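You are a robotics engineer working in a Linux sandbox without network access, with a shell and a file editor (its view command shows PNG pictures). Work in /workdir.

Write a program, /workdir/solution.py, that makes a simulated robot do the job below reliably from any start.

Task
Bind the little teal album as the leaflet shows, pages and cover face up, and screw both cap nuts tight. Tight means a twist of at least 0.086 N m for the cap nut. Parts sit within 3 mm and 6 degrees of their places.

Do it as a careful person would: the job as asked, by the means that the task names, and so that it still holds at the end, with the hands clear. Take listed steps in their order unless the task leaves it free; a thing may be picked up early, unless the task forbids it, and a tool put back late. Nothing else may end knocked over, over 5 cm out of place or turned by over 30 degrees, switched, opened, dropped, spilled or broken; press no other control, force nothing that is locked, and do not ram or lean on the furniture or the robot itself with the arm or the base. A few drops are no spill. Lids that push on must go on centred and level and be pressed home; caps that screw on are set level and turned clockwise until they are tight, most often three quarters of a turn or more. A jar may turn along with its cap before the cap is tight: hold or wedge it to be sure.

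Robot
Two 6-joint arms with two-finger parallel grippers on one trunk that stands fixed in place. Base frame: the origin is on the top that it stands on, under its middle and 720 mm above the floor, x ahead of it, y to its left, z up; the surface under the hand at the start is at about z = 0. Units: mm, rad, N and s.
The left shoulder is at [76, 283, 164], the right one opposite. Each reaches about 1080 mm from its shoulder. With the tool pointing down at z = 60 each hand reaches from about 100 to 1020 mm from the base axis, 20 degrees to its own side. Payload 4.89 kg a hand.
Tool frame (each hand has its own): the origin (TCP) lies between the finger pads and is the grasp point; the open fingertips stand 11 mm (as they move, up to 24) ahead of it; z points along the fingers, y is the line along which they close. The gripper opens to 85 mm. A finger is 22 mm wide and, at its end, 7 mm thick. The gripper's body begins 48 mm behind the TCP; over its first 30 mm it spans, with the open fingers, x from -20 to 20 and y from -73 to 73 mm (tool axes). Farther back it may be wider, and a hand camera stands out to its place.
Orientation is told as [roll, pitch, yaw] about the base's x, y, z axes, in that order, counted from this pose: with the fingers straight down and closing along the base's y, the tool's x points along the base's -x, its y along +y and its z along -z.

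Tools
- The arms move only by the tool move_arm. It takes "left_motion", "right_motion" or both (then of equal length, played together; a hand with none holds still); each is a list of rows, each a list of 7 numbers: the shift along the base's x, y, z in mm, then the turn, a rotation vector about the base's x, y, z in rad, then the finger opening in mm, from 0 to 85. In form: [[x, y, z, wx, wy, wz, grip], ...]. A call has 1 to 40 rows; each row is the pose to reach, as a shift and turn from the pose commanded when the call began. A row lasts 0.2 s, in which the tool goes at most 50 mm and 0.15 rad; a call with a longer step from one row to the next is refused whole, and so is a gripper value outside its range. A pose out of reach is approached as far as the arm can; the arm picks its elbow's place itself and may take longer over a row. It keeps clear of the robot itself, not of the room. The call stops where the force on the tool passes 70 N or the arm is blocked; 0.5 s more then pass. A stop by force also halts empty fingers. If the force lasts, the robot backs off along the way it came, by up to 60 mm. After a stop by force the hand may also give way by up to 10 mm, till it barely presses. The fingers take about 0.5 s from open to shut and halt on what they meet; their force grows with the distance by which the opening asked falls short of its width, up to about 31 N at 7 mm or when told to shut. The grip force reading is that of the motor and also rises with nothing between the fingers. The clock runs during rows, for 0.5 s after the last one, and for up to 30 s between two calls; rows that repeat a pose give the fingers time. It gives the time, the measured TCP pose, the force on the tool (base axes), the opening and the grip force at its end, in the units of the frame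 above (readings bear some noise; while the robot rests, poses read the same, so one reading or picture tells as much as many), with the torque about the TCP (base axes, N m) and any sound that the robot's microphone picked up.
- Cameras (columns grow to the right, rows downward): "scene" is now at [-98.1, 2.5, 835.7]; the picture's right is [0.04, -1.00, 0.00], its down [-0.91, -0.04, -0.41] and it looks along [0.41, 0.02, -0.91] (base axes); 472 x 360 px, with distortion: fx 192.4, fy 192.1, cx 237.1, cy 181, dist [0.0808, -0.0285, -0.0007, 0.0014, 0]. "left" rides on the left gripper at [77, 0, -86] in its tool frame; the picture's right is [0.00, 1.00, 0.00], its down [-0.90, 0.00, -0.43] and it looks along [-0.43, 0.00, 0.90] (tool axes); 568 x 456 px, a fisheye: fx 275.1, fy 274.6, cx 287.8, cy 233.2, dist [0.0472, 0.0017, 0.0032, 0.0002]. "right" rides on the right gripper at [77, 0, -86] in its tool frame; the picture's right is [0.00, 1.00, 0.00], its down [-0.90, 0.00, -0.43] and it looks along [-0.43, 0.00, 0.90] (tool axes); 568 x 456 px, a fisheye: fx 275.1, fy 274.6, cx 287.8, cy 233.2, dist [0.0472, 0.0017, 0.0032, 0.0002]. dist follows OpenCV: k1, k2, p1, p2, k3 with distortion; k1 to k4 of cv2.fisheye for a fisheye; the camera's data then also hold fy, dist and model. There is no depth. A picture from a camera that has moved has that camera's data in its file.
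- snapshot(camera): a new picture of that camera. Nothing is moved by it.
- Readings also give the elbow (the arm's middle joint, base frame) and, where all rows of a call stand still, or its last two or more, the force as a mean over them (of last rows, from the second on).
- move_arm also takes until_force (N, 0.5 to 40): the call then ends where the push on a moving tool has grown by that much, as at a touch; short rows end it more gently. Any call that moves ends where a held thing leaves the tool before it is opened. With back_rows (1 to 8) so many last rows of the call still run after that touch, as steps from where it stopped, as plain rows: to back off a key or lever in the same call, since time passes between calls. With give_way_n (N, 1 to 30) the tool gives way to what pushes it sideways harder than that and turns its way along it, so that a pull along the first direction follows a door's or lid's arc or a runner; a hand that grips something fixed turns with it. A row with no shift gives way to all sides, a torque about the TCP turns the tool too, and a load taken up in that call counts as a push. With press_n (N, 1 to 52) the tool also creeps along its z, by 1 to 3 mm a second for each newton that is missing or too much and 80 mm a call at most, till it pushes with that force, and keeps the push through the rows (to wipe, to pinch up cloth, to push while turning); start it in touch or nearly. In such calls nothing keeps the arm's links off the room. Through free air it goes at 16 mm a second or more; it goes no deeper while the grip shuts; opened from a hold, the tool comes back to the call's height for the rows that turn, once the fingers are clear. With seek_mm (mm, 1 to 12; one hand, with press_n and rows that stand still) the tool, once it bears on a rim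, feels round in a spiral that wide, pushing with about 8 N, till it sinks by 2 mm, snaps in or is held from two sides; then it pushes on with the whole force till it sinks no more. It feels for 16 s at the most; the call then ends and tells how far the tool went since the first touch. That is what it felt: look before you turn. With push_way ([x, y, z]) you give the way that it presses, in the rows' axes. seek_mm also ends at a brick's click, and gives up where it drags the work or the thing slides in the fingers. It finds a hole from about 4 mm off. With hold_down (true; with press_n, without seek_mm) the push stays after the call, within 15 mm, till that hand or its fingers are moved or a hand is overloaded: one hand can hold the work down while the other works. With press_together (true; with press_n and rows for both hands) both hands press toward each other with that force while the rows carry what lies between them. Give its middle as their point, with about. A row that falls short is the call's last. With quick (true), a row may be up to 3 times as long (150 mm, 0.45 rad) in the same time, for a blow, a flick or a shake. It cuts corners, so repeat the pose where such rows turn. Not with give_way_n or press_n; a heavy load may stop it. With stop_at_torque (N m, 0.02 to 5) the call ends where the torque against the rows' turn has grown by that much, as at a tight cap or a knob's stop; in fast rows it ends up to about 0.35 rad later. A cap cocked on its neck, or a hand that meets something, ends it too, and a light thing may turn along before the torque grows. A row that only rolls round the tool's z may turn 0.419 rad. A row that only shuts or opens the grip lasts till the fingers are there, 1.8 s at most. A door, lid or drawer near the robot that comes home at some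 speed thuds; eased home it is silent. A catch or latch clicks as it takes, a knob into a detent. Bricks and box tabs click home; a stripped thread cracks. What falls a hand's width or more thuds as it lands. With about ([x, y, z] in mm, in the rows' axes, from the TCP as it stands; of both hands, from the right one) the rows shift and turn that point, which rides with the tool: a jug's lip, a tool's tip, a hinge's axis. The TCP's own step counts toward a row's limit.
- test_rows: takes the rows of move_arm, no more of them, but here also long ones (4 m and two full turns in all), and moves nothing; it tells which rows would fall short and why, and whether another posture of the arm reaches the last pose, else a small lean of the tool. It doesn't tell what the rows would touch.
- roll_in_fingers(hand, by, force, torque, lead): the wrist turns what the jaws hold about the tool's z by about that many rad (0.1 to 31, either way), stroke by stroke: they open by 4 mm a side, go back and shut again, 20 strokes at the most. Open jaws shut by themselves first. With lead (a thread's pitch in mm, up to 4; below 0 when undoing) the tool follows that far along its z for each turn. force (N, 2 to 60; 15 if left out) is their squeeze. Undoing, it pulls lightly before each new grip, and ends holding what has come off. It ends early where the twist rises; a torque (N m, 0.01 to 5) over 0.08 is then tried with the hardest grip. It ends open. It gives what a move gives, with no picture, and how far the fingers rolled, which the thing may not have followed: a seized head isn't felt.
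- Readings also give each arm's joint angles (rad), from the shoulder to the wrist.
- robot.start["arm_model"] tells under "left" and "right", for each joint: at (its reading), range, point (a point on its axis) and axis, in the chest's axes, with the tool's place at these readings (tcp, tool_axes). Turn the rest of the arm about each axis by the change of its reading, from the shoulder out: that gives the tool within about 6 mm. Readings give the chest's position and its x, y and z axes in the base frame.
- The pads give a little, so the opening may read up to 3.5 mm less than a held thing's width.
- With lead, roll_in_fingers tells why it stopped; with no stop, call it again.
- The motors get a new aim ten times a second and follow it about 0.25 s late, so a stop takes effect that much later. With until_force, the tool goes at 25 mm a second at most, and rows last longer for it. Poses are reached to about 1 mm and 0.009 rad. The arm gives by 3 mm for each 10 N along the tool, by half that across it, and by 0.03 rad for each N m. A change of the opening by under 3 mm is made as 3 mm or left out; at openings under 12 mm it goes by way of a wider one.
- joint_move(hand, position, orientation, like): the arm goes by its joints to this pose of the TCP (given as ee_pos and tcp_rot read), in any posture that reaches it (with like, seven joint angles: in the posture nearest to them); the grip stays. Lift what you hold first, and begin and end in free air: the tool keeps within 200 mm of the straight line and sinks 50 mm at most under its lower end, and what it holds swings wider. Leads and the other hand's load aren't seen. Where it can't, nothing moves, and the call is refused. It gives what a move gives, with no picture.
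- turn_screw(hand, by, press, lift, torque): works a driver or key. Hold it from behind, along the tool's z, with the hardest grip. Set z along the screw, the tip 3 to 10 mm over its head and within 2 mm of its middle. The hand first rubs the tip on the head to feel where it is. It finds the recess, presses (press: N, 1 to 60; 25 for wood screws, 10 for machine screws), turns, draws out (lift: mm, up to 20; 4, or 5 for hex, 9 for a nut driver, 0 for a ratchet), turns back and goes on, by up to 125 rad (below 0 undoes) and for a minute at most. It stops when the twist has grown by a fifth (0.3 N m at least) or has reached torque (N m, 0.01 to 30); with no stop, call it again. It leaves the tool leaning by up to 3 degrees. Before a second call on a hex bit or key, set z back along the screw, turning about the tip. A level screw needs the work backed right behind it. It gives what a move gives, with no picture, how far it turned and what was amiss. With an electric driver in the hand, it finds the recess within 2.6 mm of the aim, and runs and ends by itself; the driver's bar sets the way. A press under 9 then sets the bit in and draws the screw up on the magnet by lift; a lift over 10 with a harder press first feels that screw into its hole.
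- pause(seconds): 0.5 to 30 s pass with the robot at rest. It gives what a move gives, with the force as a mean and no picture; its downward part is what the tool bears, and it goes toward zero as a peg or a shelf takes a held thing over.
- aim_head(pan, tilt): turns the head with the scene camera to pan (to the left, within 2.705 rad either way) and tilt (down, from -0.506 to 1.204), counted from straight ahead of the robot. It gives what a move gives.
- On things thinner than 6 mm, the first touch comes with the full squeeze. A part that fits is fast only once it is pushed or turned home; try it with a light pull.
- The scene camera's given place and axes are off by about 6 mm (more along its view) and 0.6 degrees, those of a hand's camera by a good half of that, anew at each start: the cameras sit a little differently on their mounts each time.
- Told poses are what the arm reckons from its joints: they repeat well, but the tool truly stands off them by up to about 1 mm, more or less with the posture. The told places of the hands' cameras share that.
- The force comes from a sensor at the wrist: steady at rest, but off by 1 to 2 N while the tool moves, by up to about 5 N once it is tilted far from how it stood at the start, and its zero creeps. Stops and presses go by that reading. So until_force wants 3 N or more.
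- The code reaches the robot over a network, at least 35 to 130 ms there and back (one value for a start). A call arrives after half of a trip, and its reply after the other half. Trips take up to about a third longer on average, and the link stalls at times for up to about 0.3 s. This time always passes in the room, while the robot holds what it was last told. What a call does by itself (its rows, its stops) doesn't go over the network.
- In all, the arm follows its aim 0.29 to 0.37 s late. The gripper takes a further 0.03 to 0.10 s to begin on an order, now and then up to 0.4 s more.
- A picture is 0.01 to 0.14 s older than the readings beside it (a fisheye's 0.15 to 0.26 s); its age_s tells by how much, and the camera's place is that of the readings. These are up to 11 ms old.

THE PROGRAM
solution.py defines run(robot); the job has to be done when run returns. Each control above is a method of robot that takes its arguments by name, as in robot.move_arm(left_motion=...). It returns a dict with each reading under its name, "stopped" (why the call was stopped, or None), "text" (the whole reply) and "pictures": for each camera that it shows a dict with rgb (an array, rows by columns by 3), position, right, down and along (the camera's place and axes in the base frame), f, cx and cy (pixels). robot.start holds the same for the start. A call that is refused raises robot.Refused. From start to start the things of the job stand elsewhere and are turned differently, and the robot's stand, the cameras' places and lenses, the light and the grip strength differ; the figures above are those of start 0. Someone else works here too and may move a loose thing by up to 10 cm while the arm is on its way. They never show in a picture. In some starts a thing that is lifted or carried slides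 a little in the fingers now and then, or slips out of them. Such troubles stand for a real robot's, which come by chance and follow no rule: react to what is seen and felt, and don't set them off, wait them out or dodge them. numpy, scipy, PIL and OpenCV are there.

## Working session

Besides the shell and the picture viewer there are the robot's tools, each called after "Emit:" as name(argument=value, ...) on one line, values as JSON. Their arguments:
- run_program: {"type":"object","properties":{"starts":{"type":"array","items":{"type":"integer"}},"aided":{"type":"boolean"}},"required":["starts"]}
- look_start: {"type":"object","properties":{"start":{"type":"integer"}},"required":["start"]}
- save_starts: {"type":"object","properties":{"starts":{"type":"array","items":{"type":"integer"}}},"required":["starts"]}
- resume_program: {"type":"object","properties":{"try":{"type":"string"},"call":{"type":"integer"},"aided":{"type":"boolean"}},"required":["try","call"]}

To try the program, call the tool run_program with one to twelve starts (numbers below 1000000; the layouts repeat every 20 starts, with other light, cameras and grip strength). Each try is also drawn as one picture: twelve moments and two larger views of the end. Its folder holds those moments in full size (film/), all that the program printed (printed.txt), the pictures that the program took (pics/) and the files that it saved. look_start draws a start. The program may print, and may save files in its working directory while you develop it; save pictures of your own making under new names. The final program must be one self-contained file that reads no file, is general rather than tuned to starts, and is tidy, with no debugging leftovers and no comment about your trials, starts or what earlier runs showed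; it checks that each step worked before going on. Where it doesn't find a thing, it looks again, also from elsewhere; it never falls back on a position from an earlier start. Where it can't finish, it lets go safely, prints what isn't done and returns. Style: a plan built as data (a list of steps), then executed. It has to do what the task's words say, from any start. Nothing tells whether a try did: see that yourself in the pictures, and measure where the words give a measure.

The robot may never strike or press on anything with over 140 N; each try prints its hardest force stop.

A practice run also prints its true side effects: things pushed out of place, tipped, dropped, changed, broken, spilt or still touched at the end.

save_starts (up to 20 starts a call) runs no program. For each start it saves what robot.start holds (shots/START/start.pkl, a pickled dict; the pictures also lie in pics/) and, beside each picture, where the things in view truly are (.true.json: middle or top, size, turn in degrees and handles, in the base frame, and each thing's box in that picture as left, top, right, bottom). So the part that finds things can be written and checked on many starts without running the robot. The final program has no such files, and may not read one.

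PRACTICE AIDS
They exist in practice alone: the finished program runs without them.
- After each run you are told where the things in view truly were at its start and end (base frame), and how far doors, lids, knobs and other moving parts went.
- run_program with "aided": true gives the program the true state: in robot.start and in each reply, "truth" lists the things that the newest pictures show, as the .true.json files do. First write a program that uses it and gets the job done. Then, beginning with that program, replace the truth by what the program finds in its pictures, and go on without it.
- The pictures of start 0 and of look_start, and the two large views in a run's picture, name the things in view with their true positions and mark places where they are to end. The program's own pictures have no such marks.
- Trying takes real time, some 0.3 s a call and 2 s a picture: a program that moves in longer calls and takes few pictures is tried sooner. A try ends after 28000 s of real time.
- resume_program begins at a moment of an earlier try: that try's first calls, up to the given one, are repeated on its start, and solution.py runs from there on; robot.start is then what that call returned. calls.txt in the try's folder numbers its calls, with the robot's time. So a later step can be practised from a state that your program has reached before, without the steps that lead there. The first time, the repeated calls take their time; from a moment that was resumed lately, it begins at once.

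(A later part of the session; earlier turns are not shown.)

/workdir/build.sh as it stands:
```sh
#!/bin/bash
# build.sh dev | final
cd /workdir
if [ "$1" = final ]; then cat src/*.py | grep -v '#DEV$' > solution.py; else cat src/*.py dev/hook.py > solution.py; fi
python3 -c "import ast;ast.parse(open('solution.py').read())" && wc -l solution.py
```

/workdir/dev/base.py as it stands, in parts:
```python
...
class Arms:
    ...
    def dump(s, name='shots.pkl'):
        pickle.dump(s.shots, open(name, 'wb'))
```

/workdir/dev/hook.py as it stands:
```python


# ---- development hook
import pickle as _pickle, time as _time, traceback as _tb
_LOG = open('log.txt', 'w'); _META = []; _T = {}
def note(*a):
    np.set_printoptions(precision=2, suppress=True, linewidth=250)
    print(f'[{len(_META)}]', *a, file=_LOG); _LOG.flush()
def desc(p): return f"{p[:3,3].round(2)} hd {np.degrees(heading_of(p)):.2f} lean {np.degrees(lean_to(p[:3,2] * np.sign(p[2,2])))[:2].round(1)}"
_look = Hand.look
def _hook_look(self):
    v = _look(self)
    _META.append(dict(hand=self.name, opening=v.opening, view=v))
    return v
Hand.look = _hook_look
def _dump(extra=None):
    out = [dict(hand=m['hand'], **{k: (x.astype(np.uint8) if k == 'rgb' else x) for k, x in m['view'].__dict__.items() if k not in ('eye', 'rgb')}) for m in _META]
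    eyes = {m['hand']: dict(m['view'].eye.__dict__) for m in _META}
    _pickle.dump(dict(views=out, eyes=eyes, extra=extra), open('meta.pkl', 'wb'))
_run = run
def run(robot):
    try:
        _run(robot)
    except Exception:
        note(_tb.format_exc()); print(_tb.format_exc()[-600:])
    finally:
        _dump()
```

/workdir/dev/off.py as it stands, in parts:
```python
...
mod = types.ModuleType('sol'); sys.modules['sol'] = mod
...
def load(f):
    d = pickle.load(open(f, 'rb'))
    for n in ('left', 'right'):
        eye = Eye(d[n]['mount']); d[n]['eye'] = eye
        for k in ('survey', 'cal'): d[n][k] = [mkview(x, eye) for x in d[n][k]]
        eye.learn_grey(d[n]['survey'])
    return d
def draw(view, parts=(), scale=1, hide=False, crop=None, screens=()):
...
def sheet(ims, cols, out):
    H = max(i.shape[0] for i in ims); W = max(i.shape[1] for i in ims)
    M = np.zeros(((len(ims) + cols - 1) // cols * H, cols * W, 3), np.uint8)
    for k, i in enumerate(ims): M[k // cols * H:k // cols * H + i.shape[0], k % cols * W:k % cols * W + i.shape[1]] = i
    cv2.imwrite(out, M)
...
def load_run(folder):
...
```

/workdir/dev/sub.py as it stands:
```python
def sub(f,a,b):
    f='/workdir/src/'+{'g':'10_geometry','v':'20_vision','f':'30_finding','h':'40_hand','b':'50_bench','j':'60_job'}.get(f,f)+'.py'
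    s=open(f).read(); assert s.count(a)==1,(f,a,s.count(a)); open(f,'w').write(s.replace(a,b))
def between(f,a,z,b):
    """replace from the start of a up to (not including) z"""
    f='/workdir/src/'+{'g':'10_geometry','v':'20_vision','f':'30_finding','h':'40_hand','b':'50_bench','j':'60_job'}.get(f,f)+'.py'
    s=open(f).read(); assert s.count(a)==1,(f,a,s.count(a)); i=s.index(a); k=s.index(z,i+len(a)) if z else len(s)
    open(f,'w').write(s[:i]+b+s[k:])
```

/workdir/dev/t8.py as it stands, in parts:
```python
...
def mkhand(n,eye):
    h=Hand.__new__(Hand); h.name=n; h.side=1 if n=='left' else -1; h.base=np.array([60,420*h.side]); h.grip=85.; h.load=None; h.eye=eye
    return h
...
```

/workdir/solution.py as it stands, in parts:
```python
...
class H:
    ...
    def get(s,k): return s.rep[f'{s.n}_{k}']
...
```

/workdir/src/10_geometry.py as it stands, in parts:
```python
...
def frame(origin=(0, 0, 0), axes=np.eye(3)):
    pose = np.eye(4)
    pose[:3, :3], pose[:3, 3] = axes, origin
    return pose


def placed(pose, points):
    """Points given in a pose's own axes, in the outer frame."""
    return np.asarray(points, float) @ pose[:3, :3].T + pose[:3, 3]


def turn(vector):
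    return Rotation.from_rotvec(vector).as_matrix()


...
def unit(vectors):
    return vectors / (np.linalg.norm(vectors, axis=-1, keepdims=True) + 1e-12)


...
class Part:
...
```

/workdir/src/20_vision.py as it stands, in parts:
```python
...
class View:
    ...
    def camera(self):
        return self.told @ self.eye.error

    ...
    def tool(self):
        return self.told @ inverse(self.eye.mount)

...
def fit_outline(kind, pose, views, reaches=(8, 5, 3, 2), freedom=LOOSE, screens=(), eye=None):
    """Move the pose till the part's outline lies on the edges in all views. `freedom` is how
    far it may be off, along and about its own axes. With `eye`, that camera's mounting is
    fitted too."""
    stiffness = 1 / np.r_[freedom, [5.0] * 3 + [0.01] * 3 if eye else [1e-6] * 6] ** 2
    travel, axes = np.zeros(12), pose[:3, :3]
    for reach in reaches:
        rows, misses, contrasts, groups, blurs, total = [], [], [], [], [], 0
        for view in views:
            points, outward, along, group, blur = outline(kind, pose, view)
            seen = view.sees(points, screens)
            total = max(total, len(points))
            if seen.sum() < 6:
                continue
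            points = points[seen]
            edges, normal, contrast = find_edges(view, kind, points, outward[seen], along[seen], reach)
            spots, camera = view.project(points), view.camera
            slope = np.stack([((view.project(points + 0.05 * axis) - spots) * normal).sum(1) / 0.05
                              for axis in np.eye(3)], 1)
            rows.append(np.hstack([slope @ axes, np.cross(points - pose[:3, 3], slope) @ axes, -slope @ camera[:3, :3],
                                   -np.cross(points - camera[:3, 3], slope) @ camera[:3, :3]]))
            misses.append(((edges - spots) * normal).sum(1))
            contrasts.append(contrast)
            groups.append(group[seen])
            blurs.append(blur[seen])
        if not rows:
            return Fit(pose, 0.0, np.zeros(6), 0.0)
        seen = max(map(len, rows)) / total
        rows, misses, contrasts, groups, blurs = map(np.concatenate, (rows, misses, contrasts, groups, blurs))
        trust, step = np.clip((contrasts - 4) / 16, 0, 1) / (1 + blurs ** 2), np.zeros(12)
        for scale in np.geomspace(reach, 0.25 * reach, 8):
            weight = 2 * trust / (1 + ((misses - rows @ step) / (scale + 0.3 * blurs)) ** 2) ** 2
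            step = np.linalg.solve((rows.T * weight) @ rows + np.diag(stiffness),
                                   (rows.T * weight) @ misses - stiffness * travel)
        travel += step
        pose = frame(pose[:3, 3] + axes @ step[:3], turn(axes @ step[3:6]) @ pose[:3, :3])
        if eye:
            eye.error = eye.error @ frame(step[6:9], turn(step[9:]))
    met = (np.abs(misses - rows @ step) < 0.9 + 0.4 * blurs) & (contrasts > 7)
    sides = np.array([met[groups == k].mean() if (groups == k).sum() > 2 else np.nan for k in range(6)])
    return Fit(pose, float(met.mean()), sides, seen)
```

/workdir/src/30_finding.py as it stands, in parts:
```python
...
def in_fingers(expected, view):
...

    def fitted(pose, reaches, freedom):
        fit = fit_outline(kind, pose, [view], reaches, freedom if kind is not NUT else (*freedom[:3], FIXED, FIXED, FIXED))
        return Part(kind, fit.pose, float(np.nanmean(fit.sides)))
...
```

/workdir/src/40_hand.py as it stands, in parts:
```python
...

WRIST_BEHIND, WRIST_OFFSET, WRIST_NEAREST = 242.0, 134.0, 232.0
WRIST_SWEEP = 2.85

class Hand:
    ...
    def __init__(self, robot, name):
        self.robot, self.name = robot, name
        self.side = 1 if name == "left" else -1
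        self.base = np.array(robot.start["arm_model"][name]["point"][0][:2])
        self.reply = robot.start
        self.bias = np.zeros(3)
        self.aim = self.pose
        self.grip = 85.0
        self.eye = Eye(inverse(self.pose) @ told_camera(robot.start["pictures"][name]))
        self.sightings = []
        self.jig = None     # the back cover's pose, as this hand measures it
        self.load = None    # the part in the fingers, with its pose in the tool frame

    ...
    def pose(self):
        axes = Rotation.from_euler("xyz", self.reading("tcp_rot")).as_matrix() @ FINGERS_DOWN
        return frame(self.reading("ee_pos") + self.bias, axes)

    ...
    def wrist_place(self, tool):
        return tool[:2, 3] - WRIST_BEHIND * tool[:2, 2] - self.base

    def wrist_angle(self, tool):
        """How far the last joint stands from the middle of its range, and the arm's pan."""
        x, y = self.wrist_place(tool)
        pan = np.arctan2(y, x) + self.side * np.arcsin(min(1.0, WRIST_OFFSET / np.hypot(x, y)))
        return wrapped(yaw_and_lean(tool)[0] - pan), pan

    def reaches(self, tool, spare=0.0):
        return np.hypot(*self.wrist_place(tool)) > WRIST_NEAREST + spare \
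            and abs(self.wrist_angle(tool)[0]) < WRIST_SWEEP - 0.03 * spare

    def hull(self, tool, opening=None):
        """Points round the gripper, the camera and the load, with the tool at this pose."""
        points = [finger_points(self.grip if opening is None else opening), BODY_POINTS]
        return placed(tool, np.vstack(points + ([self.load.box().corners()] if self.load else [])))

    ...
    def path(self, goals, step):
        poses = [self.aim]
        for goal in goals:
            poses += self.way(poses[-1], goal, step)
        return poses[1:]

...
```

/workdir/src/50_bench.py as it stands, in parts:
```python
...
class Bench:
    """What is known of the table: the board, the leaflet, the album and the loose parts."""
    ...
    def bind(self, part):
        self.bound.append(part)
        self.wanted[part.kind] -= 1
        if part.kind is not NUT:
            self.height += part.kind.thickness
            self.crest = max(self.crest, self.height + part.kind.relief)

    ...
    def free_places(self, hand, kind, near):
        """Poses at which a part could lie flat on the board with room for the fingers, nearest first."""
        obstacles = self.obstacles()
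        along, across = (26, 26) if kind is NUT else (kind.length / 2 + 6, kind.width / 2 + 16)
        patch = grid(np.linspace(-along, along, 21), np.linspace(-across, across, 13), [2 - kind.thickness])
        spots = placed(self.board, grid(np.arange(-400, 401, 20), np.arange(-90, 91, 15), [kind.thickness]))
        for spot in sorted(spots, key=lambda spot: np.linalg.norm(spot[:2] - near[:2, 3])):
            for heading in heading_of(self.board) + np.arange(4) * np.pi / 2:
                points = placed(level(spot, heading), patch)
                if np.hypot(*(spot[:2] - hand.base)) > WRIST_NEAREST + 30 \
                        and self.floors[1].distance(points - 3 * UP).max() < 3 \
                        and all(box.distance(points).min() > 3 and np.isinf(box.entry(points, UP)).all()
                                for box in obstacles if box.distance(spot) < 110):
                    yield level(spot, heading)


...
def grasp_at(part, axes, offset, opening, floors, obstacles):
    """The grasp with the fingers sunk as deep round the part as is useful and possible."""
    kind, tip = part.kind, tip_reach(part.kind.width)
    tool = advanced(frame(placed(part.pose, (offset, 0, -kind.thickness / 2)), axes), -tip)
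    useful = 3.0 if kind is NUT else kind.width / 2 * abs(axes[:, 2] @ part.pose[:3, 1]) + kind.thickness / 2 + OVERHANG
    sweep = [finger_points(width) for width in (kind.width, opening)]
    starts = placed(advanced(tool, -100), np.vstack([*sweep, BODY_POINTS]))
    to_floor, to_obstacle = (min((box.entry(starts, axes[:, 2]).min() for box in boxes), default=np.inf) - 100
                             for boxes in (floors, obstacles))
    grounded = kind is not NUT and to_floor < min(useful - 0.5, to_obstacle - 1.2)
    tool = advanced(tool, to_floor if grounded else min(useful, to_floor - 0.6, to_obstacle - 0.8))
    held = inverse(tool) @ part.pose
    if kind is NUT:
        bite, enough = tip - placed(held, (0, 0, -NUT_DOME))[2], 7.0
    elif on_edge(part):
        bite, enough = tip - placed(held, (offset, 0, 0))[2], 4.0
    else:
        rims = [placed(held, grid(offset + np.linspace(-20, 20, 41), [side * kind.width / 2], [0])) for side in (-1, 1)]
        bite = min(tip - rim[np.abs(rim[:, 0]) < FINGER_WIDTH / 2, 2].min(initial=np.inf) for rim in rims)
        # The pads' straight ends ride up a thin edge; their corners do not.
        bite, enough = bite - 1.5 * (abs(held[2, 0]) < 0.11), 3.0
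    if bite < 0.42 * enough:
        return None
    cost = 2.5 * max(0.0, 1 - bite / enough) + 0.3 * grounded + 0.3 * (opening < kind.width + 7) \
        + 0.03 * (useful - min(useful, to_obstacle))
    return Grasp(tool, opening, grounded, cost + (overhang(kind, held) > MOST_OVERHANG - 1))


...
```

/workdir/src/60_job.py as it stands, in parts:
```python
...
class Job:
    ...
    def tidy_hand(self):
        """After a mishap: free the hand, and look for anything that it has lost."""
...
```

```bash
cd /workdir; cut -c1-900 runs/020_start5/log.txt
```

```text
{'stopped': None, 'text': "right hand would fall short: row 1 (row 1: the arm would meet the robot's body; short by 12.0 mm and 0.105 rad; no clear posture reaches the last pose from here; it does with the tool turned by [-0.192, -0.192, 0.0] rad about the base axes)", 'right hand would fall short': "row 1 (row 1: the arm would meet the robot's body; short by 12.0 mm and 0.105 rad; no clear posture reaches the last pose from here; it does with the tool turned by [-0.192, -0.192, 0.0] rad about the base axes)"}
{'stopped': None, 'text': 'every row is in reach', 'every row is in reach': ''}
0.1 25 (0, 0, 0) r 249 wrist r 249 wz 267 right hand would fall short: row 1 (row 1: the arm would meet the robot's body; short by 4.0 mm and 0.0 rad; n
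0.1 50 (0, 0, 0) r 226 wrist r 226 wz 292 right hand would fall short: row 1 (row 1: the arm would meet the robot's body; short by 4.0 mm and 0.0 rad; n
0.1 100 (0, 0, 0) r 200 wrist r 200 wz 342 right hand would fall short: row 1 (row 1: the arm would meet the robot's body; short by 4.0 mm and 0.0 rad; n
0.1 200 (0, 0, 0) r 188 wrist r 188 wz 442 right hand would fall short: row 1 (row 1: the arm would meet the robot's body; short by 4.0 mm and 0.0 rad; n
0.1 33 (0, 0, 1.57) r 243 wrist r 243 wz 275 right hand would fall short: row 1 (row 1: the arm would meet the robot's body; short by 3.0 mm and 0.035 rad;
0.1 33 (0, 0, -1.57) r 243 wrist r 243 wz 275 right hand would fall short: row 1 (row 1: the arm would meet the robot's body; short by 3.0 mm and 0.035 rad;
0.1 33 (0.3, 0, 0) r 225 wrist r 229 wz 264 right hand would fall short: row 1 (row 1: the arm would meet the robot's body; short by 4.0 mm and 0.0 rad; n
0.1 33 (-0.3, 0, 0) r 237 wrist r 255 wz 264 right hand would fall short: row 1 (row 1: the arm would meet the robot's body; short by 4.0 mm and 0.0 rad; n
0.1 33 (0, 0.3, 0) r 155 wrist r 226 wz 264 right hand would fall short: row 1 (row 1: the arm would meet the robot's body; short by 4.0 mm and 0.0 rad; n
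0.1 33 (0, -0.15, 0) r 289 wrist r 253 wz 272 right hand would fall short: row 1 (row 1: the arm would meet the robot's body; short by 4.0 mm and 0.0 rad; n
1.0 25 (0, 0, 0) r 251 wrist r 251 wz 267 right hand would fall short: row 1 (row 1: the arm would meet the robot's body; short by 7.0 mm and 0.0 rad; n
1.0 50 (0, 0, 0) r 237 wrist r 237 wz 292 right hand would fall short: row 1 (row 1: the arm would meet the robot's body; short by 59.0 mm and 0.0 rad; 
1.0 100 (0, 0, 0) r 220 wrist r 220 wz 342 right hand would fall short: row 1 (row 1: the arm would meet the robot's body; short by 41.0 mm and 0.0 rad; 
1.0 200 (0, 0, 0) r 160 wrist r 160 wz 442 right hand would fall short: row 1 (row 1: the arm would meet the robot's body; short by 28.0 mm and 0.0 rad; 
1.0 33 (0, 0, 1.57) r 245 wrist r 245 wz 275 right hand would fall short: row 1 (row 1: the arm would meet the robot's body; short by 4.0 mm and 0.017 rad;
1.0 33 (0, 0, -1.57) r 245 wrist r 245 wz 275 right hand would fall short: row 1 (row 1: the arm would meet the robot's body; short by 4.0 mm and 0.017 rad;
1.0 33 (0.3, 0, 0) r 315 wrist r 257 wz 264 right hand would fall short: row 1 (row 1: the arm would meet the robot's body; short by 4.0 mm and 0.0 rad; n
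1.0 33 (-0.3, 0, 0) r 192 wrist r 255 wz 264 right hand would fall short: row 1 (row 1: the arm would meet the robot's body; short by 71.0 mm and 0.087 rad
1.0 33 (0, 0.3, 0) r 212 wrist r 258 wz 264 right hand would fall short: row 1 (row 1: the arm would meet the robot's body; short by 40.0 mm and 0.052 rad
1.0 33 (0, -0.15, 0) r 272 wrist r 255 wz 272 right hand would fall short: row 1 (row 1: the arm would meet the robot's body; short by 18.0 mm and 0.017 rad
{'at': [-0.12043, 0.04468, 0.0, 1.65841, 1.70309, 1.5708, -0.12008], 'range': [[-2.96706, 2.96706], [-1.65806, 1.95477], [0.0, 0.0], [0.03491, 2.86234], [-1.15192, 4.76475], [-2.96706, 2.96706], [-3.05433, 3.05433]], 'point': [[60.0, -420.0, 0.0], [76.6, -283.0, 0.0], [76.6, -283.0, 0.0], [79.7, -415.3, 424.6], [465.5, -462.0, 372.8], [480.7, -335.9, 372.8], [580.0, -347.9, 272.8]], 'axis': [[0.0, 0.0, 1.0], [0.1201, 0.9928, 0.0], [0.0, 0.0, 0.0], [0.1201, 0.9928, 0.0], [-0.1201, -0.9928, 0.0], [-0.9928, 0.1201, 0.0001], [-0.0001, 0.0, -1.0]], 'slides': [False, False, False, False, False, False, False], 'tcp': [580.0, -347.9, 130.8], 'tool_axes': [[-1.0, 0.0003, 0.0001], [0.0003, 1.0, 0.0], [-0.0001, 0.0, -1.0]]}
```

```bash
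cd /workdir; python3 - <<'EOF'
import sys; sys.path.insert(0,'/workdir/dev')
from sub import *
sub('h','WRIST_BEHIND, WRIST_OFFSET, WRIST_NEAREST = 242.0, 134.0, 232.0\n','WRIST_BEHIND, WRIST_OFFSET, WRIST_LINK = 242.0, 134.0, 100.0\nWRIST_NEAREST, FOLD_NEAREST = 205.0, 156.0\n')
sub('h','''        self.reply = robot.start
''','''        self.shoulder_height = robot.start["chest position"][2]
        self.reply = robot.start
''')
between('h','    def reaches(self, tool, spare=0.0):','    def hull(','''    def fold(self, tool):
        """The distance from the shoulder to the forearm's end."""
        pan = self.wrist_angle(tool)[1]
        ahead = np.array([np.cos(pan), np.sin(pan), 0])
        end = tool[:3, 3] - WRIST_BEHIND * tool[:3, 2] + WRIST_LINK * unit(np.cross(np.cross(UP, ahead), tool[:3, 2]))
        return np.hypot(ahead[:2] @ (end[:2] - self.base), end[2] - self.shoulder_height)

    def reaches(self, tool, spare=0.0):
        return np.hypot(*self.wrist_place(tool)) > WRIST_NEAREST + spare and self.fold(tool) > FOLD_NEAREST + spare \\
            and abs(self.wrist_angle(tool)[0]) < WRIST_SWEEP - 0.03 * spare

''')
sub('b','np.hypot(*(spot[:2] - hand.base)) > WRIST_NEAREST + 30','hand.fold(frame(spot, FINGERS_DOWN)) > FOLD_NEAREST + 12')
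EOF
sed -i 's/h.grip=85.;/h.grip=85.; h.shoulder_height=163.9;/' dev/t8.py
cat > /tmp/a.py <<'EOF'
import sys,re; sys.path.insert(0,'/workdir/dev')
from t8 import *
h=mkhand('right',None)
for l in open('/workdir/runs/020_start5/log.txt'):
    m=re.match(r'([\d.]+) (\d+) (\(.*?\)) r (\d+).*short by ([\d.]+)',l)
    if m:
        ang,z,rpy,r=float(m[1]),float(m[2]),eval(m[3]),float(m[4])
        t=frame((60+r*np.cos(ang),-420+r*np.sin(ang),z),Rotation.from_euler('xyz',rpy).as_matrix()@FINGERS_DOWN)
        print(round(h.fold(t)),f'({m[5]})',end=' ')
EOF
python3 /tmp/a.py; echo; cd dev; python3 t8.py 0 5 13 16 19
```

```text
151 (4.0) 152 (4.0) 185 (4.0) 280 (4.0) 151 (3.0) 151 (3.0) 151 (4.0) 150 (4.0) 152 (4.0) 150 (4.0) 152 (7.0) 160 (59.0) 193 (41.0) 278 (28.0) 153 (4.0) 153 (4.0) 151 (4.0) 167 (71.0) 179 (40.0) 151 (18.0) 
0 ye 0.3 | sp 0.3 | pi 1.3(dx1 mis[  2. -21.] oh6 op8 r6)G | sp 0.7(dx-0 mis[ 0. -9.] oh0 op8 r1)G | cr 0.3 | fr 1.4(dx-24 mis[ -0. -21.] oh6 op8 r-0) | ca 0.0 | ca 0.0 2s
5 ye 0.1 | sp 0.0 | pi 0.1 | sp 0.4 | cr 0.1 | fr 1.0(dx15 mis[  0. -15.] oh5 op8 r0) | ca 0.0 | ca 0.0 1s
13 ye 0.2 | sp 0.1 | pi 0.8(dx-0 mis[ 0. -9.] oh2 op8 r-4)G | sp 0.7(dx-0 mis[-0. -9.] oh0 op8 r2)G | cr 0.0 | fr 1.1(dx-1 mis[  0. -21.] oh6 op8 r1) | ca 0.0 TILT | ca 1.7(dx-0 mis[ 0. -9.] oh-2 op8 r-0) TILT 4s
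16 ye 0.1 | sp 0.2 | pi 0.3 | sp 0.5G | cr 0.0 | fr 1.4(dx-24 mis[ -0. -21.] oh6 op8 r0) | ca 0.0 | ca 0.2 3s
19 ye 0.0 | sp 0.4 | pi 0.1 | sp 3.3(dx16 mis[-49.  -0.] oh12 op8 r49)G | cr 0.3 | fr 1.1(dx-1 mis[ -0. -21.] oh6 op8 r1) | ca 0.0 TILT | ca 2.5(dx0 mis[ 0. -9.] oh-5 op8 r-0) TILT 1s
```

```bash
cd /workdir; python3 - <<'EOF'
import sys; sys.path.insert(0,'/workdir/dev')
from sub import *
sub('b','''    useful = 3.0 if kind is NUT else kind.width / 2 * abs(axes[:, 2] @ part.pose[:3, 1]) + kind.thickness / 2 + OVERHANG
''','''    pitch, roll = np.abs(axes[:, 2] @ part.pose[:3, :2])
    useful = 3.0 if kind is NUT else kind.width / 2 * roll - FINGER_WIDTH / 4 * pitch + kind.thickness / 2 + OVERHANG
''')
sub('b','bite - 1.5 * (abs(held[2, 0]) < 0.11), 3.0','bite - 1.5 * (pitch < 0.11), 3.0')
s=open('/workdir/dev/hook.py').read()
s=s[:s.index('_run = run')]+'''_KINDS = {k.name: k for k in (BACK, FRONT, YELLOW, PINK, CREAM, SPACER, NUT)}
_JOB = []; _STATES = []
_bench_init = Bench.__init__
def _hook_bench(self, board, leaflet, wanted):
    _bench_init(self, board, leaflet, wanted); self._leaflet_pose = leaflet
Bench.__init__ = _hook_bench
def _pp(p): return p and (p.kind.name, p.pose, p.score, p.failures)
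def _up(t): return t and Part(_KINDS[t[0]], *t[1:])
def checkpoint(tag):
    job = _JOB[0]; b = job.bench
    if b is None: return
    st = dict(tag=tag, time=max(h.reply['time'] for h in job.hands), step=_T.get('step', 0), busy=job.busy and job.busy.name,
              hands=[dict(bias=h.bias, aim=h.aim, grip=h.grip, eye=dict(h.eye.__dict__), jig=h.jig, load=_pp(h.load)) for h in job.hands],
              board=b.board, leaflet=b._leaflet_pose, bound=[_pp(p) for p in b.bound], loose=[_pp(p) for p in b.loose])
    _STATES.append(_pickle.dumps(st)); _pickle.dump(_STATES, open('states.pkl', 'wb'))
    print(f'   <cp {len(_STATES) - 1} t={st["time"]}>', file=_LOG)
_job_init = Job.__init__
RESUME = None
def _hook_job(self, robot, wanted):
    if RESUME and not all(n in robot.start.get('pictures', {}) for n in ('left', 'right')):
        robot.start['pictures'] = {n: dict(position=[0, 0, 0], right=[1, 0, 0], down=[0, 1, 0], along=[0, 0, 1]) for n in ('left', 'right')}
    _job_init(self, robot, wanted); _JOB.append(self)
    if RESUME:
        st = _pickle.loads(RESUME)
        for h, d in zip(self.hands, st['hands']):
            h.bias, h.aim, h.grip, h.jig, h.load = d['bias'], d['aim'], d['grip'], d['jig'], _up(d['load']); h.eye.__dict__.update(d['eye'])
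            if h.name == st['busy']: self.busy = h
        self.bench = Bench(st['board'], st['leaflet'], wanted)
        for t in st['bound']: self.bench.bind(_up(t))
        self.bench.loose = [_up(t) for t in st['loose']]
        del PLAN[:st['step']]; _T['step'] = st['step'] - 1
        if st['tag'] == 'mishap': self.tidy_hand()
Job.__init__ = _hook_job
_note = note
def note(*a):
    _note(*a)
    if a[0] == '=====':
        _T['step'] = _T.get('step', -1) + 1; checkpoint('step')
    elif a[0] == 'MISHAP': checkpoint('mishap')
'''+s[s.index('_run = run'):]
open('/workdir/dev/hook.py','w').write(s)
EOF
cat > dev/res.py <<'EOF'
"""res.py run cp [extra.py] : build solution.py to resume at that checkpoint; prints the call number"""
import sys, pickle, subprocess
run, cp = sys.argv[1], int(sys.argv[2])
raw = pickle.load(open(f'/workdir/runs/{run}/states.pkl', 'rb'))[cp]; st = pickle.loads(raw)
subprocess.run(['/workdir/build.sh', 'dev'], stdout=subprocess.DEVNULL)
s = open('/workdir/solution.py').read().replace('RESUME = None', f'RESUME = {raw!r}')
if len(sys.argv) > 3: s += '\n' + open(sys.argv[3]).read()
open('/workdir/solution.py', 'w').write(s)
L = [l.split() for l in open(f'/workdir/runs/{run}/calls.txt')]
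best = min(abs(float(l[1]) - st['time']) for l in L)
print(st['tag'], st['step'], st['time'], [' '.join(l) for l in L if abs(float(l[1]) - st['time']) < best + 0.25])
EOF
./build.sh dev
```

```text
1503 solution.py
```

Emit:
run_program(starts=[5,18,2], aided=true)

```text
start 5: the program ran to its end; ended at 379 s after 205 calls; force stops 0; side effects: none; picture: runs/021_start5/film.png
truly, at the start (base frame, mm): yellow album page middle [409.0, -210.0, 16.0], turned -80.0 degrees; spacer strip middle [224.0, 64.0, 8.0], turned -27.0 degrees; pink album page middle [339.0, 293.0, 15.0], turned 71.0 degrees; spacer strip middle [310.0, -310.0, 17.0], turned 66.0 degrees; cream album page middle [350.0, 133.0, 14.0], turned 58.0 degrees; front cover middle [290.0, -395.0, 18.0], turned -88.0 degrees; cap nut middle [318.0, -251.0, 12.0], turned 58.0 degrees; cap nut middle [428.0, -379.0, 12.0], turned -35.0 degrees; quilt square middle [818.0, -382.0, 160.0], its own corners [[973.0, -210.0, 160.0], [669.0, -228.0, 163.0], [674.0, -534.0, 161.0], [977.0, -518.0, 167.0]], 100% lying open; iron heat dial middle [820.0, 45.0, 238.0], turned to 0.0 degrees (shut 0.0, open 270.0); iron middle [820.0, 60.0, 235.0], turned -90.0 degrees; ironing board middle [820.0, -350.0, -281.0], turned -90.0 degrees; album leaflet middle [570.0, -65.0, 133.0], turned -90.0 degrees; album project board middle [340.0, -65.0, 8.0], turned -90.0 degrees
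truly, at the end (base frame, mm): yellow album page middle [301.0, -66.0, 11.0], turned -90.0 degrees; pink album page middle [300.0, -66.0, 16.0], turned -90.0 degrees; cream album page middle [300.0, -65.0, 20.0], turned -90.0 degrees; front cover middle [300.0, -66.0, 23.0], turned -90.0 degrees; cap nut middle [318.0, -251.0, 12.0], turned 58.0 degrees; cap nut middle [428.0, -379.0, 12.0], turned -35.0 degrees
truly, parts that move: iron heat dial turns from 0 (shut) to 270 (open) degrees: 0 at the start, 0 to 0 on the way, 0 at the end
Stopped: there is no room to grasp the cap nut. Not done: screw the first cap nut tight; screw the second cap nut tight

start 18: the program ran to its end; ended at 418 s after 216 calls; force stops 0; side effects: none; picture: runs/021_start18/film.png
truly, at the start (base frame, mm): yellow album page middle [380.0, -216.0, 16.0], turned 48.0 degrees; spacer strip middle [251.0, 177.0, 12.0], turned -16.0 degrees; pink album page middle [468.0, 238.0, 8.0], turned 111.0 degrees; spacer strip middle [332.0, -360.0, 18.0], turned 144.0 degrees; cream album page middle [421.0, 76.0, 15.0], turned -94.0 degrees; front cover middle [290.0, -395.0, 18.0], turned -88.0 degrees; cap nut middle [324.0, 61.0, 12.0], turned -175.0 degrees; cap nut middle [245.0, -242.0, 12.0], turned -68.0 degrees; album leaflet middle [570.0, -65.0, 133.0], turned -90.0 degrees; quilt square middle [818.0, -382.0, 160.0], its own corners [[973.0, -210.0, 160.0], [669.0, -228.0, 163.0], [674.0, -534.0, 161.0], [977.0, -518.0, 167.0]], 100% lying open; ironing board middle [820.0, -350.0, -281.0], turned -90.0 degrees; album project board middle [340.0, -65.0, 8.0], turned -90.0 degrees; iron heat dial middle [820.0, 45.0, 238.0], turned to 0.0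 degrees (shut 0.0, open 270.0); back cover middle [300.0, -65.0, 20.0], turned -90.0 degrees; iron middle [820.0, 60.0, 235.0], turned -90.0 degrees
truly, at the end (base frame, mm): yellow album page middle [301.0, -65.0, 11.0], turned -90.0 degrees; pink album page middle [301.0, -65.0, 16.0], turned -90.0 degrees; cream album page middle [300.0, -65.0, 20.0], turned -90.0 degrees; front cover middle [300.0, -65.0, 23.0], turned -90.0 degrees; cap nut middle [324.0, 61.0, 12.0], turned -175.0 degrees; cap nut middle [245.0, -242.0, 12.0], turned -68.0 degrees
truly, parts that move: iron heat dial turns from 0 (shut) to 270 (open) degrees: 0 at the start, 0 to 0 on the way, 0 at the end
Stopped: the cap nut has moved. Not done: screw the first cap nut tight; screw the second cap nut tight

start 2: the program ran to its end; ended at 376 s after 200 calls; force stops 0; side effects: none; picture: runs/021_start2/film.png
truly, at the start (base frame, mm): yellow album page middle [407.0, -160.0, 16.0], turned -93.0 degrees; spacer strip middle [311.0, 63.0, 16.0], turned -167.0 degrees; pink album page middle [362.0, 199.0, 15.0], turned -162.0 degrees; spacer strip middle [246.0, -288.0, 8.0], turned 155.0 degrees; cream album page middle [402.0, 4.0, 13.0], turned -108.0 degrees; front cover middle [290.0, -395.0, 18.0], turned -88.0 degrees; cap nut middle [241.0, -101.0, 12.0], turned 18.0 degrees; cap nut middle [236.0, 8.0, 12.0], turned -162.0 degrees; iron heat dial middle [820.0, 45.0, 238.0], turned to 0.0 degrees (shut 0.0, open 270.0); iron middle [820.0, 60.0, 235.0], turned -90.0 degrees; album leaflet middle [570.0, -65.0, 133.0], turned -90.0 degrees; quilt square middle [818.0, -382.0, 160.0], its own corners [[973.0, -210.0, 160.0], [669.0,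 -227.0, 163.0], [674.0, -534.0, 161.0], [977.0, -518.0, 167.0]], 100% lying open; ironing board middle [820.0, -350.0, -281.0], turned -90.0 degrees; album project board middle [340.0, -65.0, 8.0], turned -90.0 degrees; back cover middle [300.0, -65.0, 20.0], turned -90.0 degrees
truly, at the end (base frame, mm): yellow album page middle [300.0, -65.0, 11.0], turned -90.0 degrees; pink album page middle [300.0, -65.0, 16.0], turned -90.0 degrees; spacer strip middle [320.0, -65.0, 18.0], turned -90.0 degrees; cream album page middle [300.0, -65.0, 20.0], turned -90.0 degrees; front cover middle [300.0, -65.0, 23.0], turned -90.0 degrees; cap nut middle [241.0, -101.0, 12.0], turned 18.0 degrees; cap nut middle [236.0, 8.0, 12.0], turned -162.0 degrees
truly, parts that move: iron heat dial turns from 0 (shut) to 270 (open) degrees: 0 at the start, 0 to 0 on the way, 0 at the end
Stopped: the cap nut has moved. Not done: screw the first cap nut tight; screw the second cap nut tight
```

```bash
cd /workdir; for s in 5 18 2; do echo "== $s"; grep -n 'cap nut\|MISHAP' runs/021_start$s/log.txt | sed -E 's/ +/ /g; s/hd -?0.00 lean \[[^]]*\]//g' | cut -c1-130; done
```

```text
== 5
13:[14] found cap nut [ 317.91 -251.58 17.86]  0.87
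14:[14] found cap nut [ 427.54 -379.64 18.04]  0.77
17:[15] shifted cap nut [ 317.91 -251.58 17.86]  to [ 313.19 -258.79 7.97]  0.81
34:[22] gone cap nut [ 313.19 -258.79 7.97]  0.01
35:[22] found cap nut [ 321.53 -249.87 10.64]  0.62
36:[23] shifted cap nut [ 427.54 -379.64 18.04]  to [ 434.13 -379.65 11.12]  0.71
37:[23] shifted cap nut [ 321.53 -249.87 10.64]  to [ 319.82 -244.55 8.96]  0.9
93:[48] MISHAP the spacer strip does not lie down on the stack
118:[59] shifted cap nut [ 434.13 -379.65 11.12]  to [ 438.62 -384.04 5.12]  0.79
137:[67] ===== screw the first cap nut tight
139:[68] gone cap nut [ 438.62 -384.04 5.12]  0.01
140:[68] found cap nut [ 427.49 -374.53 8.34]  0.79
141:[68] MISHAP the cap nut is no longer where it was
143:[69] shifted cap nut [ 319.82 -244.55 8.96]  to [ 317.84 -247.41 8.83]  0.86
144:[69] gone cap nut [ 427.49 -374.53 8.34]  0.16
145:[69] found cap nut [ 435.34 -383.81 6.09]  0.76
146:[70] shifted cap nut [ 317.84 -247.41 8.83]  to [ 323.42 -251.85 6.29]  0.79
147:[70] inspect cap nut [ 324.78 -252.17 3.53]  0.35
148:[70] MISHAP there is no room to grasp the cap nut
150:[71] gone cap nut [ 435.34 -383.81 6.09]  0.01
151:[71] found cap nut [ 427.45 -374.68 8.87]  0.76
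152:[71] MISHAP the cap nut is no longer where it was
154:[73] gone cap nut [ 324.78 -252.17 3.53]  0.0
155:[73] shifted cap nut [ 427.45 -374.68 8.87]  to [ 433.69 -379.67 5.9 ]  0.74
156:[73] found cap nut [ 316.25 -243.6 8.54]  0.88
157:[73] inspect cap nut [ 431.69 -379.21 9.97]  0.42
158:[73] MISHAP there is no room to grasp the cap nut
== 18
13:[14] found cap nut [ 244.99 -241.95 17.67]  0.87
14:[14] found cap nut [323.93 61.23 17.27]  0.83
33:[22] shifted cap nut [323.93 61.23 17.27]  to [330.84 58.22 5.39]  0.69
66:[38] shifted cap nut [ 244.99 -241.95 17.67]  to [ 244.3 -240.19 12.31]  0.75
83:[45] gone cap nut [330.84 58.22 5.39]  0.19
84:[45] found cap nut [315.72 54.14 7.05]  0.74
123:[62] ===== screw the first cap nut tight
125:[64] shifted cap nut [ 244.3 -240.19 12.31]  to [ 248.59 -241.4 10.08]  0.76
126:[64] inspect cap nut [ 245.12 -242.29 16.38]  0.65
129:[65] shifted cap nut [ 245.12 -242.29 16.38]  to [ 249.68 -241.28 9.52]  0.74
130:[65] MISHAP the cap nut has moved
132:[66] shifted cap nut [ 249.68 -241.28 9.52]  to [ 244.97 -238.75 9.93]  0.81
133:[67] shifted cap nut [ 244.97 -238.75 9.93]  to [ 248.87 -242.46 9.14]  0.69
134:[67] inspect cap nut [ 245.04 -242.26 16.35]  0.69
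137:[68] shifted cap nut [ 245.04 -242.26 16.35]  to [ 249.23 -241.69 10.32]  0.69
138:[68] MISHAP the cap nut has moved
140:[69] shifted cap nut [ 249.23 -241.69 10.32]  to [ 244.97 -237.71 8.48]  0.79
141:[70] shifted cap nut [ 244.97 -237.71 8.48]  to [ 248.16 -242.42 10.7 ]  0.74
142:[70] inspect cap nut [ 245.04 -242.23 16.73]  0.69
145:[71] shifted cap nut [ 245.04 -242.23 16.73]  to [ 249.87 -241.2 9.29]  0.79
146:[71] MISHAP the cap nut has moved
148:[72] shifted cap nut [ 249.87 -241.2 9.29]  to [ 244.88 -238.24 9.46]  0.76
149:[73] shifted cap nut [ 244.88 -238.24 9.46]  to [ 250.51 -243.19 6.02]  0.71
150:[73] inspect cap nut [ 245.1 -242.41 17.18]  0.65
153:[74] shifted cap nut [ 245.1 -242.41 17.18]  to [ 249.24 -241.57 10.24]  0.67
154:[74] MISHAP the cap nut has moved
== 2
13:[14] found cap nut [235.38 7.65 16.9 ]  0.83
14:[14] found cap nut [ 240.27 -101.11 17.7 ]  0.82
33:[22] shifted cap nut [235.38 7.65 16.9 ]  to [231.94 8.71 12.32]  0.71
34:[22] shifted cap nut [ 240.27 -101.11 17.7 ]  to [ 234.2 -108.17 4.47]  0.79
35:[23] shifted cap nut [231.94 8.71 12.32]  to [235.29 6.82 12.53]  0.98
36:[23] shifted cap nut [ 234.2 -108.17 4.47]  to [ 240.97 -114.13 2.83]  0.76
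69:[38] gone cap nut [ 240.97 -114.13 2.83]  0.0
70:[38] found cap nut [243.12 -91.39 8.49]  0.86
95:[49] shifted cap nut [235.29 6.82 12.53]  to [225.79 12.51 7.77]  0.74
96:[49] gone cap nut [243.12 -91.39 8.49]  0.0
127:[62] ===== screw the first cap nut tight
129:[63] shifted cap nut [225.79 12.51 7.77]  to [234.97 12.77 5.85]  0.57
130:[63] found cap nut [ 239.99 -101.73 14.41]  0.67
131:[64] shifted cap nut [234.97 12.77 5.85]  to [241.21 7.13 2.37]  0.67
132:[64] shifted cap nut [ 239.99 -101.73 14.41]  to [ 244.77 -108.77 7.3 ]  0.71
133:[64] inspect cap nut [241.8 7.1 1.25]  0.31
134:[64] MISHAP the cap nut is not clearly seen
136:[65] gone cap nut [ 244.77 -108.77 7.3 ]  0.01
137:[65] found cap nut [239.76 -96.08 7.97]  0.88
138:[65] found cap nut [234.33 19.3 9.3 ]  0.83
139:[65] MISHAP the cap nut is no longer where it was
141:[67] shifted cap nut [239.76 -96.08 7.97]  to [ 245.06 -101.6 7.05]  0.67
142:[67] shifted cap nut [234.33 19.3 9.3 ]  to [239.92 16.4 4.85]  0.79
143:[67] inspect cap nut [ 239.88 -100.97 15.96]  0.69
146:[68] shifted cap nut [ 239.88 -100.97 15.96]  to [243.52 -98.68 10.04]  0.67
147:[68] MISHAP the cap nut has moved
149:[69] shifted cap nut [243.52 -98.68 10.04]  to [240.04 -96.23 7.31]  0.88
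150:[70] shifted cap nut [240.04 -96.23 7.31]  to [ 245.01 -101.71 6.7 ]  0.69
151:[70] inspect cap nut [ 239.95 -100.82 15.92]  0.65
154:[71] shifted cap nut [ 239.95 -100.82 15.92]  to [243.84 -98.63 9.69]  0.71
155:[71] MISHAP the cap nut has moved
```

```bash
cd /workdir; cat > /tmp/a.py <<'EOF'
import sys; sys.path.insert(0,'/workdir/dev')
from off import *
ims=[]
for run,p,idx in (('021_start18',(245,-242.2,18),(63,64,65,38)),('021_start2',(240.2,-101,18),(67,68,22,23))):
    V,_=load_run('/workdir/runs/'+run)
    for i in idx:
        v=V[i-1]
        ims.append(draw(v,[(NUT,frame(p))],6,crop=(400,400)))
        print(i,placed(inverse(frame(p)),v.camera[:3,3]))
sheet(ims,4,'/workdir/m.png')
EOF
python3 /tmp/a.py
```

```text
63 [ 16.62 -72.89 168.57]
64 [-76.62 -15.91 168.16]
65 [-75.61 -18.84 130.58]
38 [ 26.27 -71.13 174.78]
67 [-75.53   6.39 160.51]
68 [-66.63 -36.44 126.82]
22 [ 85.85  89.47 174.21]
23 [ -4.03 147.55 174.01]
```

View /workdir/m.png

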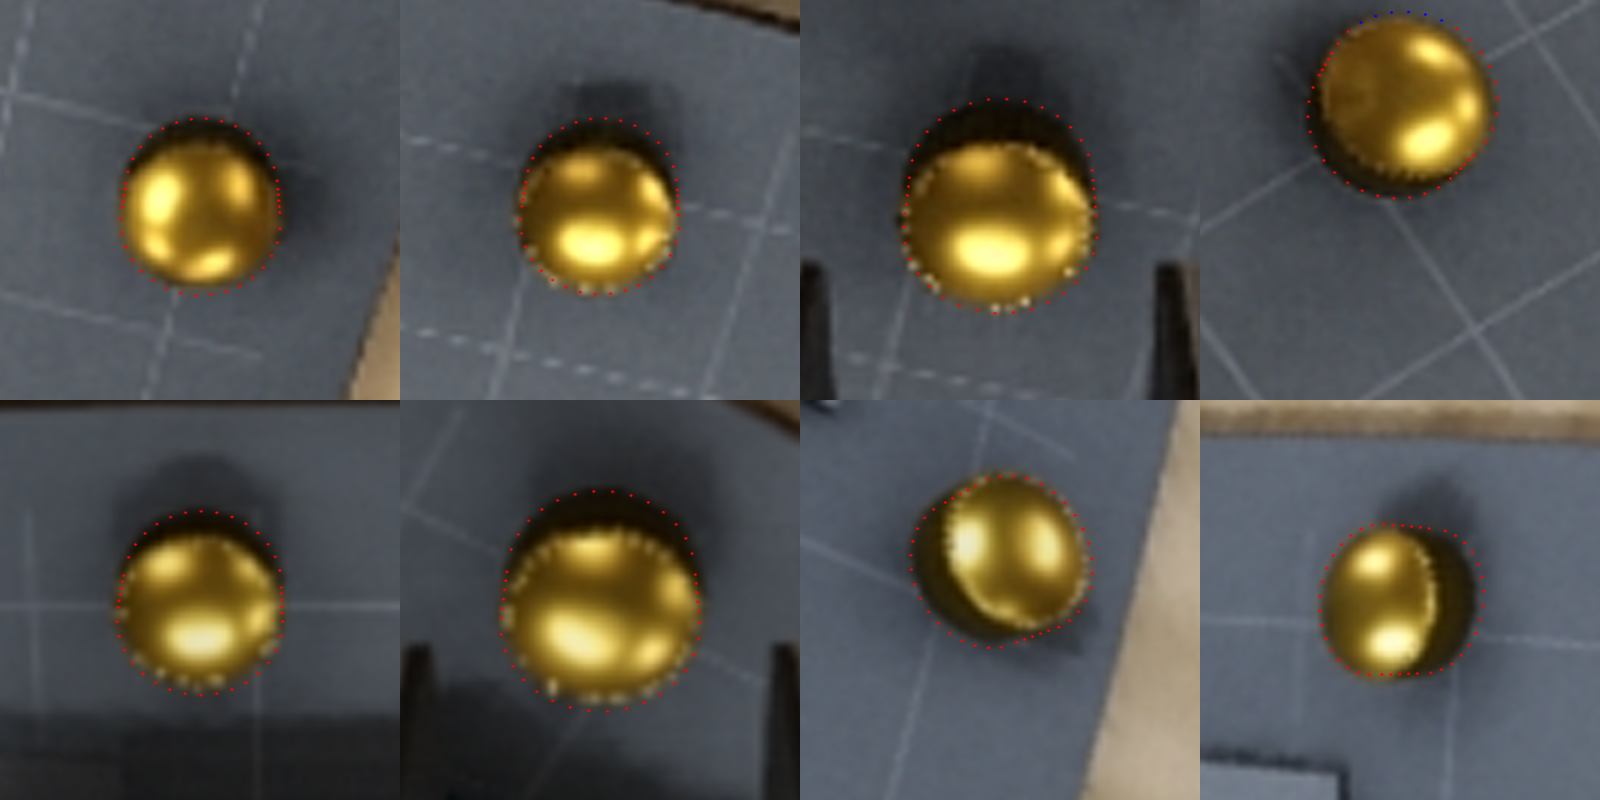

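```bash
cd /workdir; python3 - <<'EOF'
import sys; sys.path.insert(0,'/workdir/dev')
from sub import *
sub('v','''    fitted too."""
    stiffness = 1 / np.r_[freedom, [5.0] * 3 + [0.01] * 3 if eye else [1e-6] * 6] ** 2
    travel, axes = np.zeros(12), pose[:3, :3]
''','''    fitted too. A shiny nut looks larger or smaller with the light, so its size is left free."""
    freedom, swell = ((*freedom[:3], FIXED, FIXED, FIXED), 1.0) if kind is NUT else (freedom, FIXED)
    stiffness = 1 / np.r_[freedom, [5.0] * 3 + [0.01] * 3 if eye else [1e-6] * 6, swell] ** 2
    travel, axes = np.zeros(13), pose[:3, :3]
''')
sub('v','''                                   -np.cross(points - camera[:3, 3], slope) @ camera[:3, :3]]))
            misses.append(((edges - spots) * normal).sum(1))
''','''                                   -np.cross(points - camera[:3, 3], slope) @ camera[:3, :3], np.ones((len(points), 1))]))
            misses.append(((edges - spots) * normal).sum(1) - travel[12])
''')
sub('v','/ (1 + blurs ** 2), np.zeros(12)','/ (1 + blurs ** 2), np.zeros(13)')
sub('v','turn(step[9:]))','turn(step[9:12]))')
sub('v','''    met = (np.abs(misses - rows @ step) < 0.9 + 0.4 * blurs) & (contrasts > 7)
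''','''    met = (np.abs(misses - rows @ step) < 0.9 + 0.4 * blurs) & (contrasts > 7) & (abs(travel[12]) < 1.6)
    fit_outline.swell = travel[12]  #DEV
''')
sub('f','''    if kind is NUT:
        freedom = (*freedom[:3], FIXED, FIXED, FIXED)
''','')
sub('f','freedom if kind is not NUT else (*freedom[:3], FIXED, FIXED, FIXED))','freedom)')
EOF
cat > /tmp/a.py <<'EOF'
import sys; sys.path.insert(0,'/workdir/dev')
from off import *
D=[]
for run,p,idx in (('021_start18',(245,-242.2,18),(63,64,65)),('021_start18',(245,-242.2,18),(66,67,68)),('021_start2',(240.2,-101,18),(66,67,68)),('021_start2',(235.7,8,18),(22,23,63,64)),('021_start5',(318,-251,18),(22,23,69,70)),('021_start5',(428,-379,18),(68,71,72,73))):
    V,_=load_run('/workdir/runs/'+run); D.append((p,[V[i-1] for i in idx]))
for dome in (2,3,4,5):
    mod.NUT_DOME=dome; print('dome',dome)
    for p,vs in D:
        f=fit_outline(NUT,frame(p),vs,(4,3,2,2)); sw=fit_outline.swell
        one=[fit_outline(NUT,f.pose,[v],(4,3,2,2)).pose[:3,3]-f.pose[:3,3] for v in vs]
        print('  ',f.pose[:3,3],round(f.support,2),round(sw,2),*one)
EOF
python3 /tmp/a.py
```

```text
dome 2
   [ 245.19 -242.11   17.62] 0.83 -0.69 [-0.1   0.66 -1.67] [ 0.9  -0.01 -1.93] [ 1.45  0.1  -2.57]
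   [ 245.03 -242.3    17.99] 0.68 -0.73 [ 0.01  0.89 -1.92] [ 0.71  0.09 -1.87] [ 1.49  0.01 -2.76]
   [ 239.75 -101.1    18.26] 0.73 -0.93 [ 0.03  1.01 -2.51] [ 1.13 -0.61 -1.97] [ 1.23  0.87 -3.13]
   [234.89   7.88  17.71] 0.7 -0.71 [-0.95  0.34 -2.18] [ 0.39 -0.24 -1.28] [-0.1   1.12 -2.32] [ 0.89 -0.39 -3.32]
   [ 318.1  -251.2    18.15] 0.77 -0.75 [ 0.69  0.42 -1.68] [ 0.55  0.99 -1.35] [-0.17  0.56 -1.82] [ 0.96 -0.51 -2.39]
   [ 428.04 -379.27   18.15] 0.71 -0.87 [-0.08  0.9  -2.02] [-0.27  1.06 -1.94] [ 0.12  0.88 -2.06] [ 1.16 -0.28 -2.41]
dome 3
   [ 245.18 -242.15   18.24] 0.81 -0.49 [-0.07  0.51 -1.28] [ 0.72  0.08 -1.52] [ 0.89  0.16 -1.62]
   [ 245.09 -242.25   18.37] 0.77 -0.42 [-0.    0.66 -1.4 ] [ 0.55 -0.14 -1.3 ] [ 1.01 -0.12 -1.87]
   [ 239.8  -101.15   18.64] 0.82 -0.63 [ 0.02  0.96 -1.98] [ 0.84 -0.39 -1.45] [ 0.78  0.49 -1.7 ]
   [234.91   7.89  18.13] 0.72 -0.55 [-0.71  0.42 -1.8 ] [ 0.42 -0.23 -1.05] [-0.14  0.91 -1.71] [ 0.63 -0.31 -2.68]
   [ 318.05 -251.34   18.88] 0.81 -0.51 [ 0.55  0.3  -1.07] [ 0.45  0.71 -0.93] [-0.11  0.41 -1.39] [ 0.63 -0.09 -1.61]
   [ 427.99 -379.44   19.01] 0.84 -0.63 [ 0.01  0.71 -1.57] [-0.24  0.95 -1.57] [ 0.14  0.75 -1.68] [ 0.77 -0.32 -1.89]
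dome 4
   [ 245.15 -242.19   18.83] 0.85 -0.24 [-0.05  0.25 -0.7 ] [ 0.5   0.06 -0.98] [ 0.4   0.14 -0.78]
   [ 245.08 -242.28   18.94] 0.85 -0.18 [ 0.    0.53 -0.93] [ 0.31 -0.07 -0.82] [ 0.35  0.02 -0.65]
   [ 239.85 -101.14   19.01] 0.87 -0.32 [ 0.    0.82 -1.43] [ 0.78 -0.3  -0.9 ] [ 0.47  0.23 -1.1 ]
   [234.92   7.94  18.61] 0.8 -0.35 [-0.46  0.38 -1.34] [ 0.42 -0.26 -0.73] [-0.22  0.66 -1.16] [ 0.36 -0.22 -2.01]
   [ 318.06 -251.28   19.36] 0.89 -0.31 [ 0.41  0.1  -0.59] [ 0.29  0.4  -0.45] [-0.16  0.28 -0.99] [ 0.34  0.1  -0.85]
   [ 427.96 -379.42   19.52] 0.89 -0.36 [ 0.02  0.43 -1.06] [-0.24  0.64 -1.  ] [ 0.15  0.53 -1.24] [ 0.51 -0.01 -1.15]
dome 5
   [ 245.11 -242.26   19.48] 0.88 -0.01 [-0.01  0.1  -0.24] [ 0.29 -0.03 -0.53] [-0.02  0.05 -0.02]
   [ 245.02 -242.33   19.57] 0.88 0.01 [ 0.07  0.43 -0.52] [ 0.14 -0.01 -0.33] [ 0.01 -0.13 -0.1 ]
   [ 239.88 -101.07   19.47] 0.94 -0.12 [ 0.01  0.58 -0.92] [ 0.54 -0.24 -0.4 ] [-0.01  0.01 -0.24]
   [234.86   8.    19.12] 0.84 -0.16 [-0.15  0.29 -0.91] [ 0.5  -0.27 -0.44] [-0.18  0.39 -0.69] [ 0.19 -0.13 -1.34]
   [ 318.02 -251.29   19.9 ] 0.89 -0.13 [ 0.3   0.   -0.19] [ 0.23  0.13 -0.02] [-0.15  0.2  -0.61] [ 0.18  0.07 -0.53]
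   [ 427.96 -379.36   20.01] 0.96 -0.12 [ 0.03  0.15 -0.53] [-0.23  0.47 -0.59] [ 0.1   0.3  -0.76] [ 0.31  0.01 -0.62]
```

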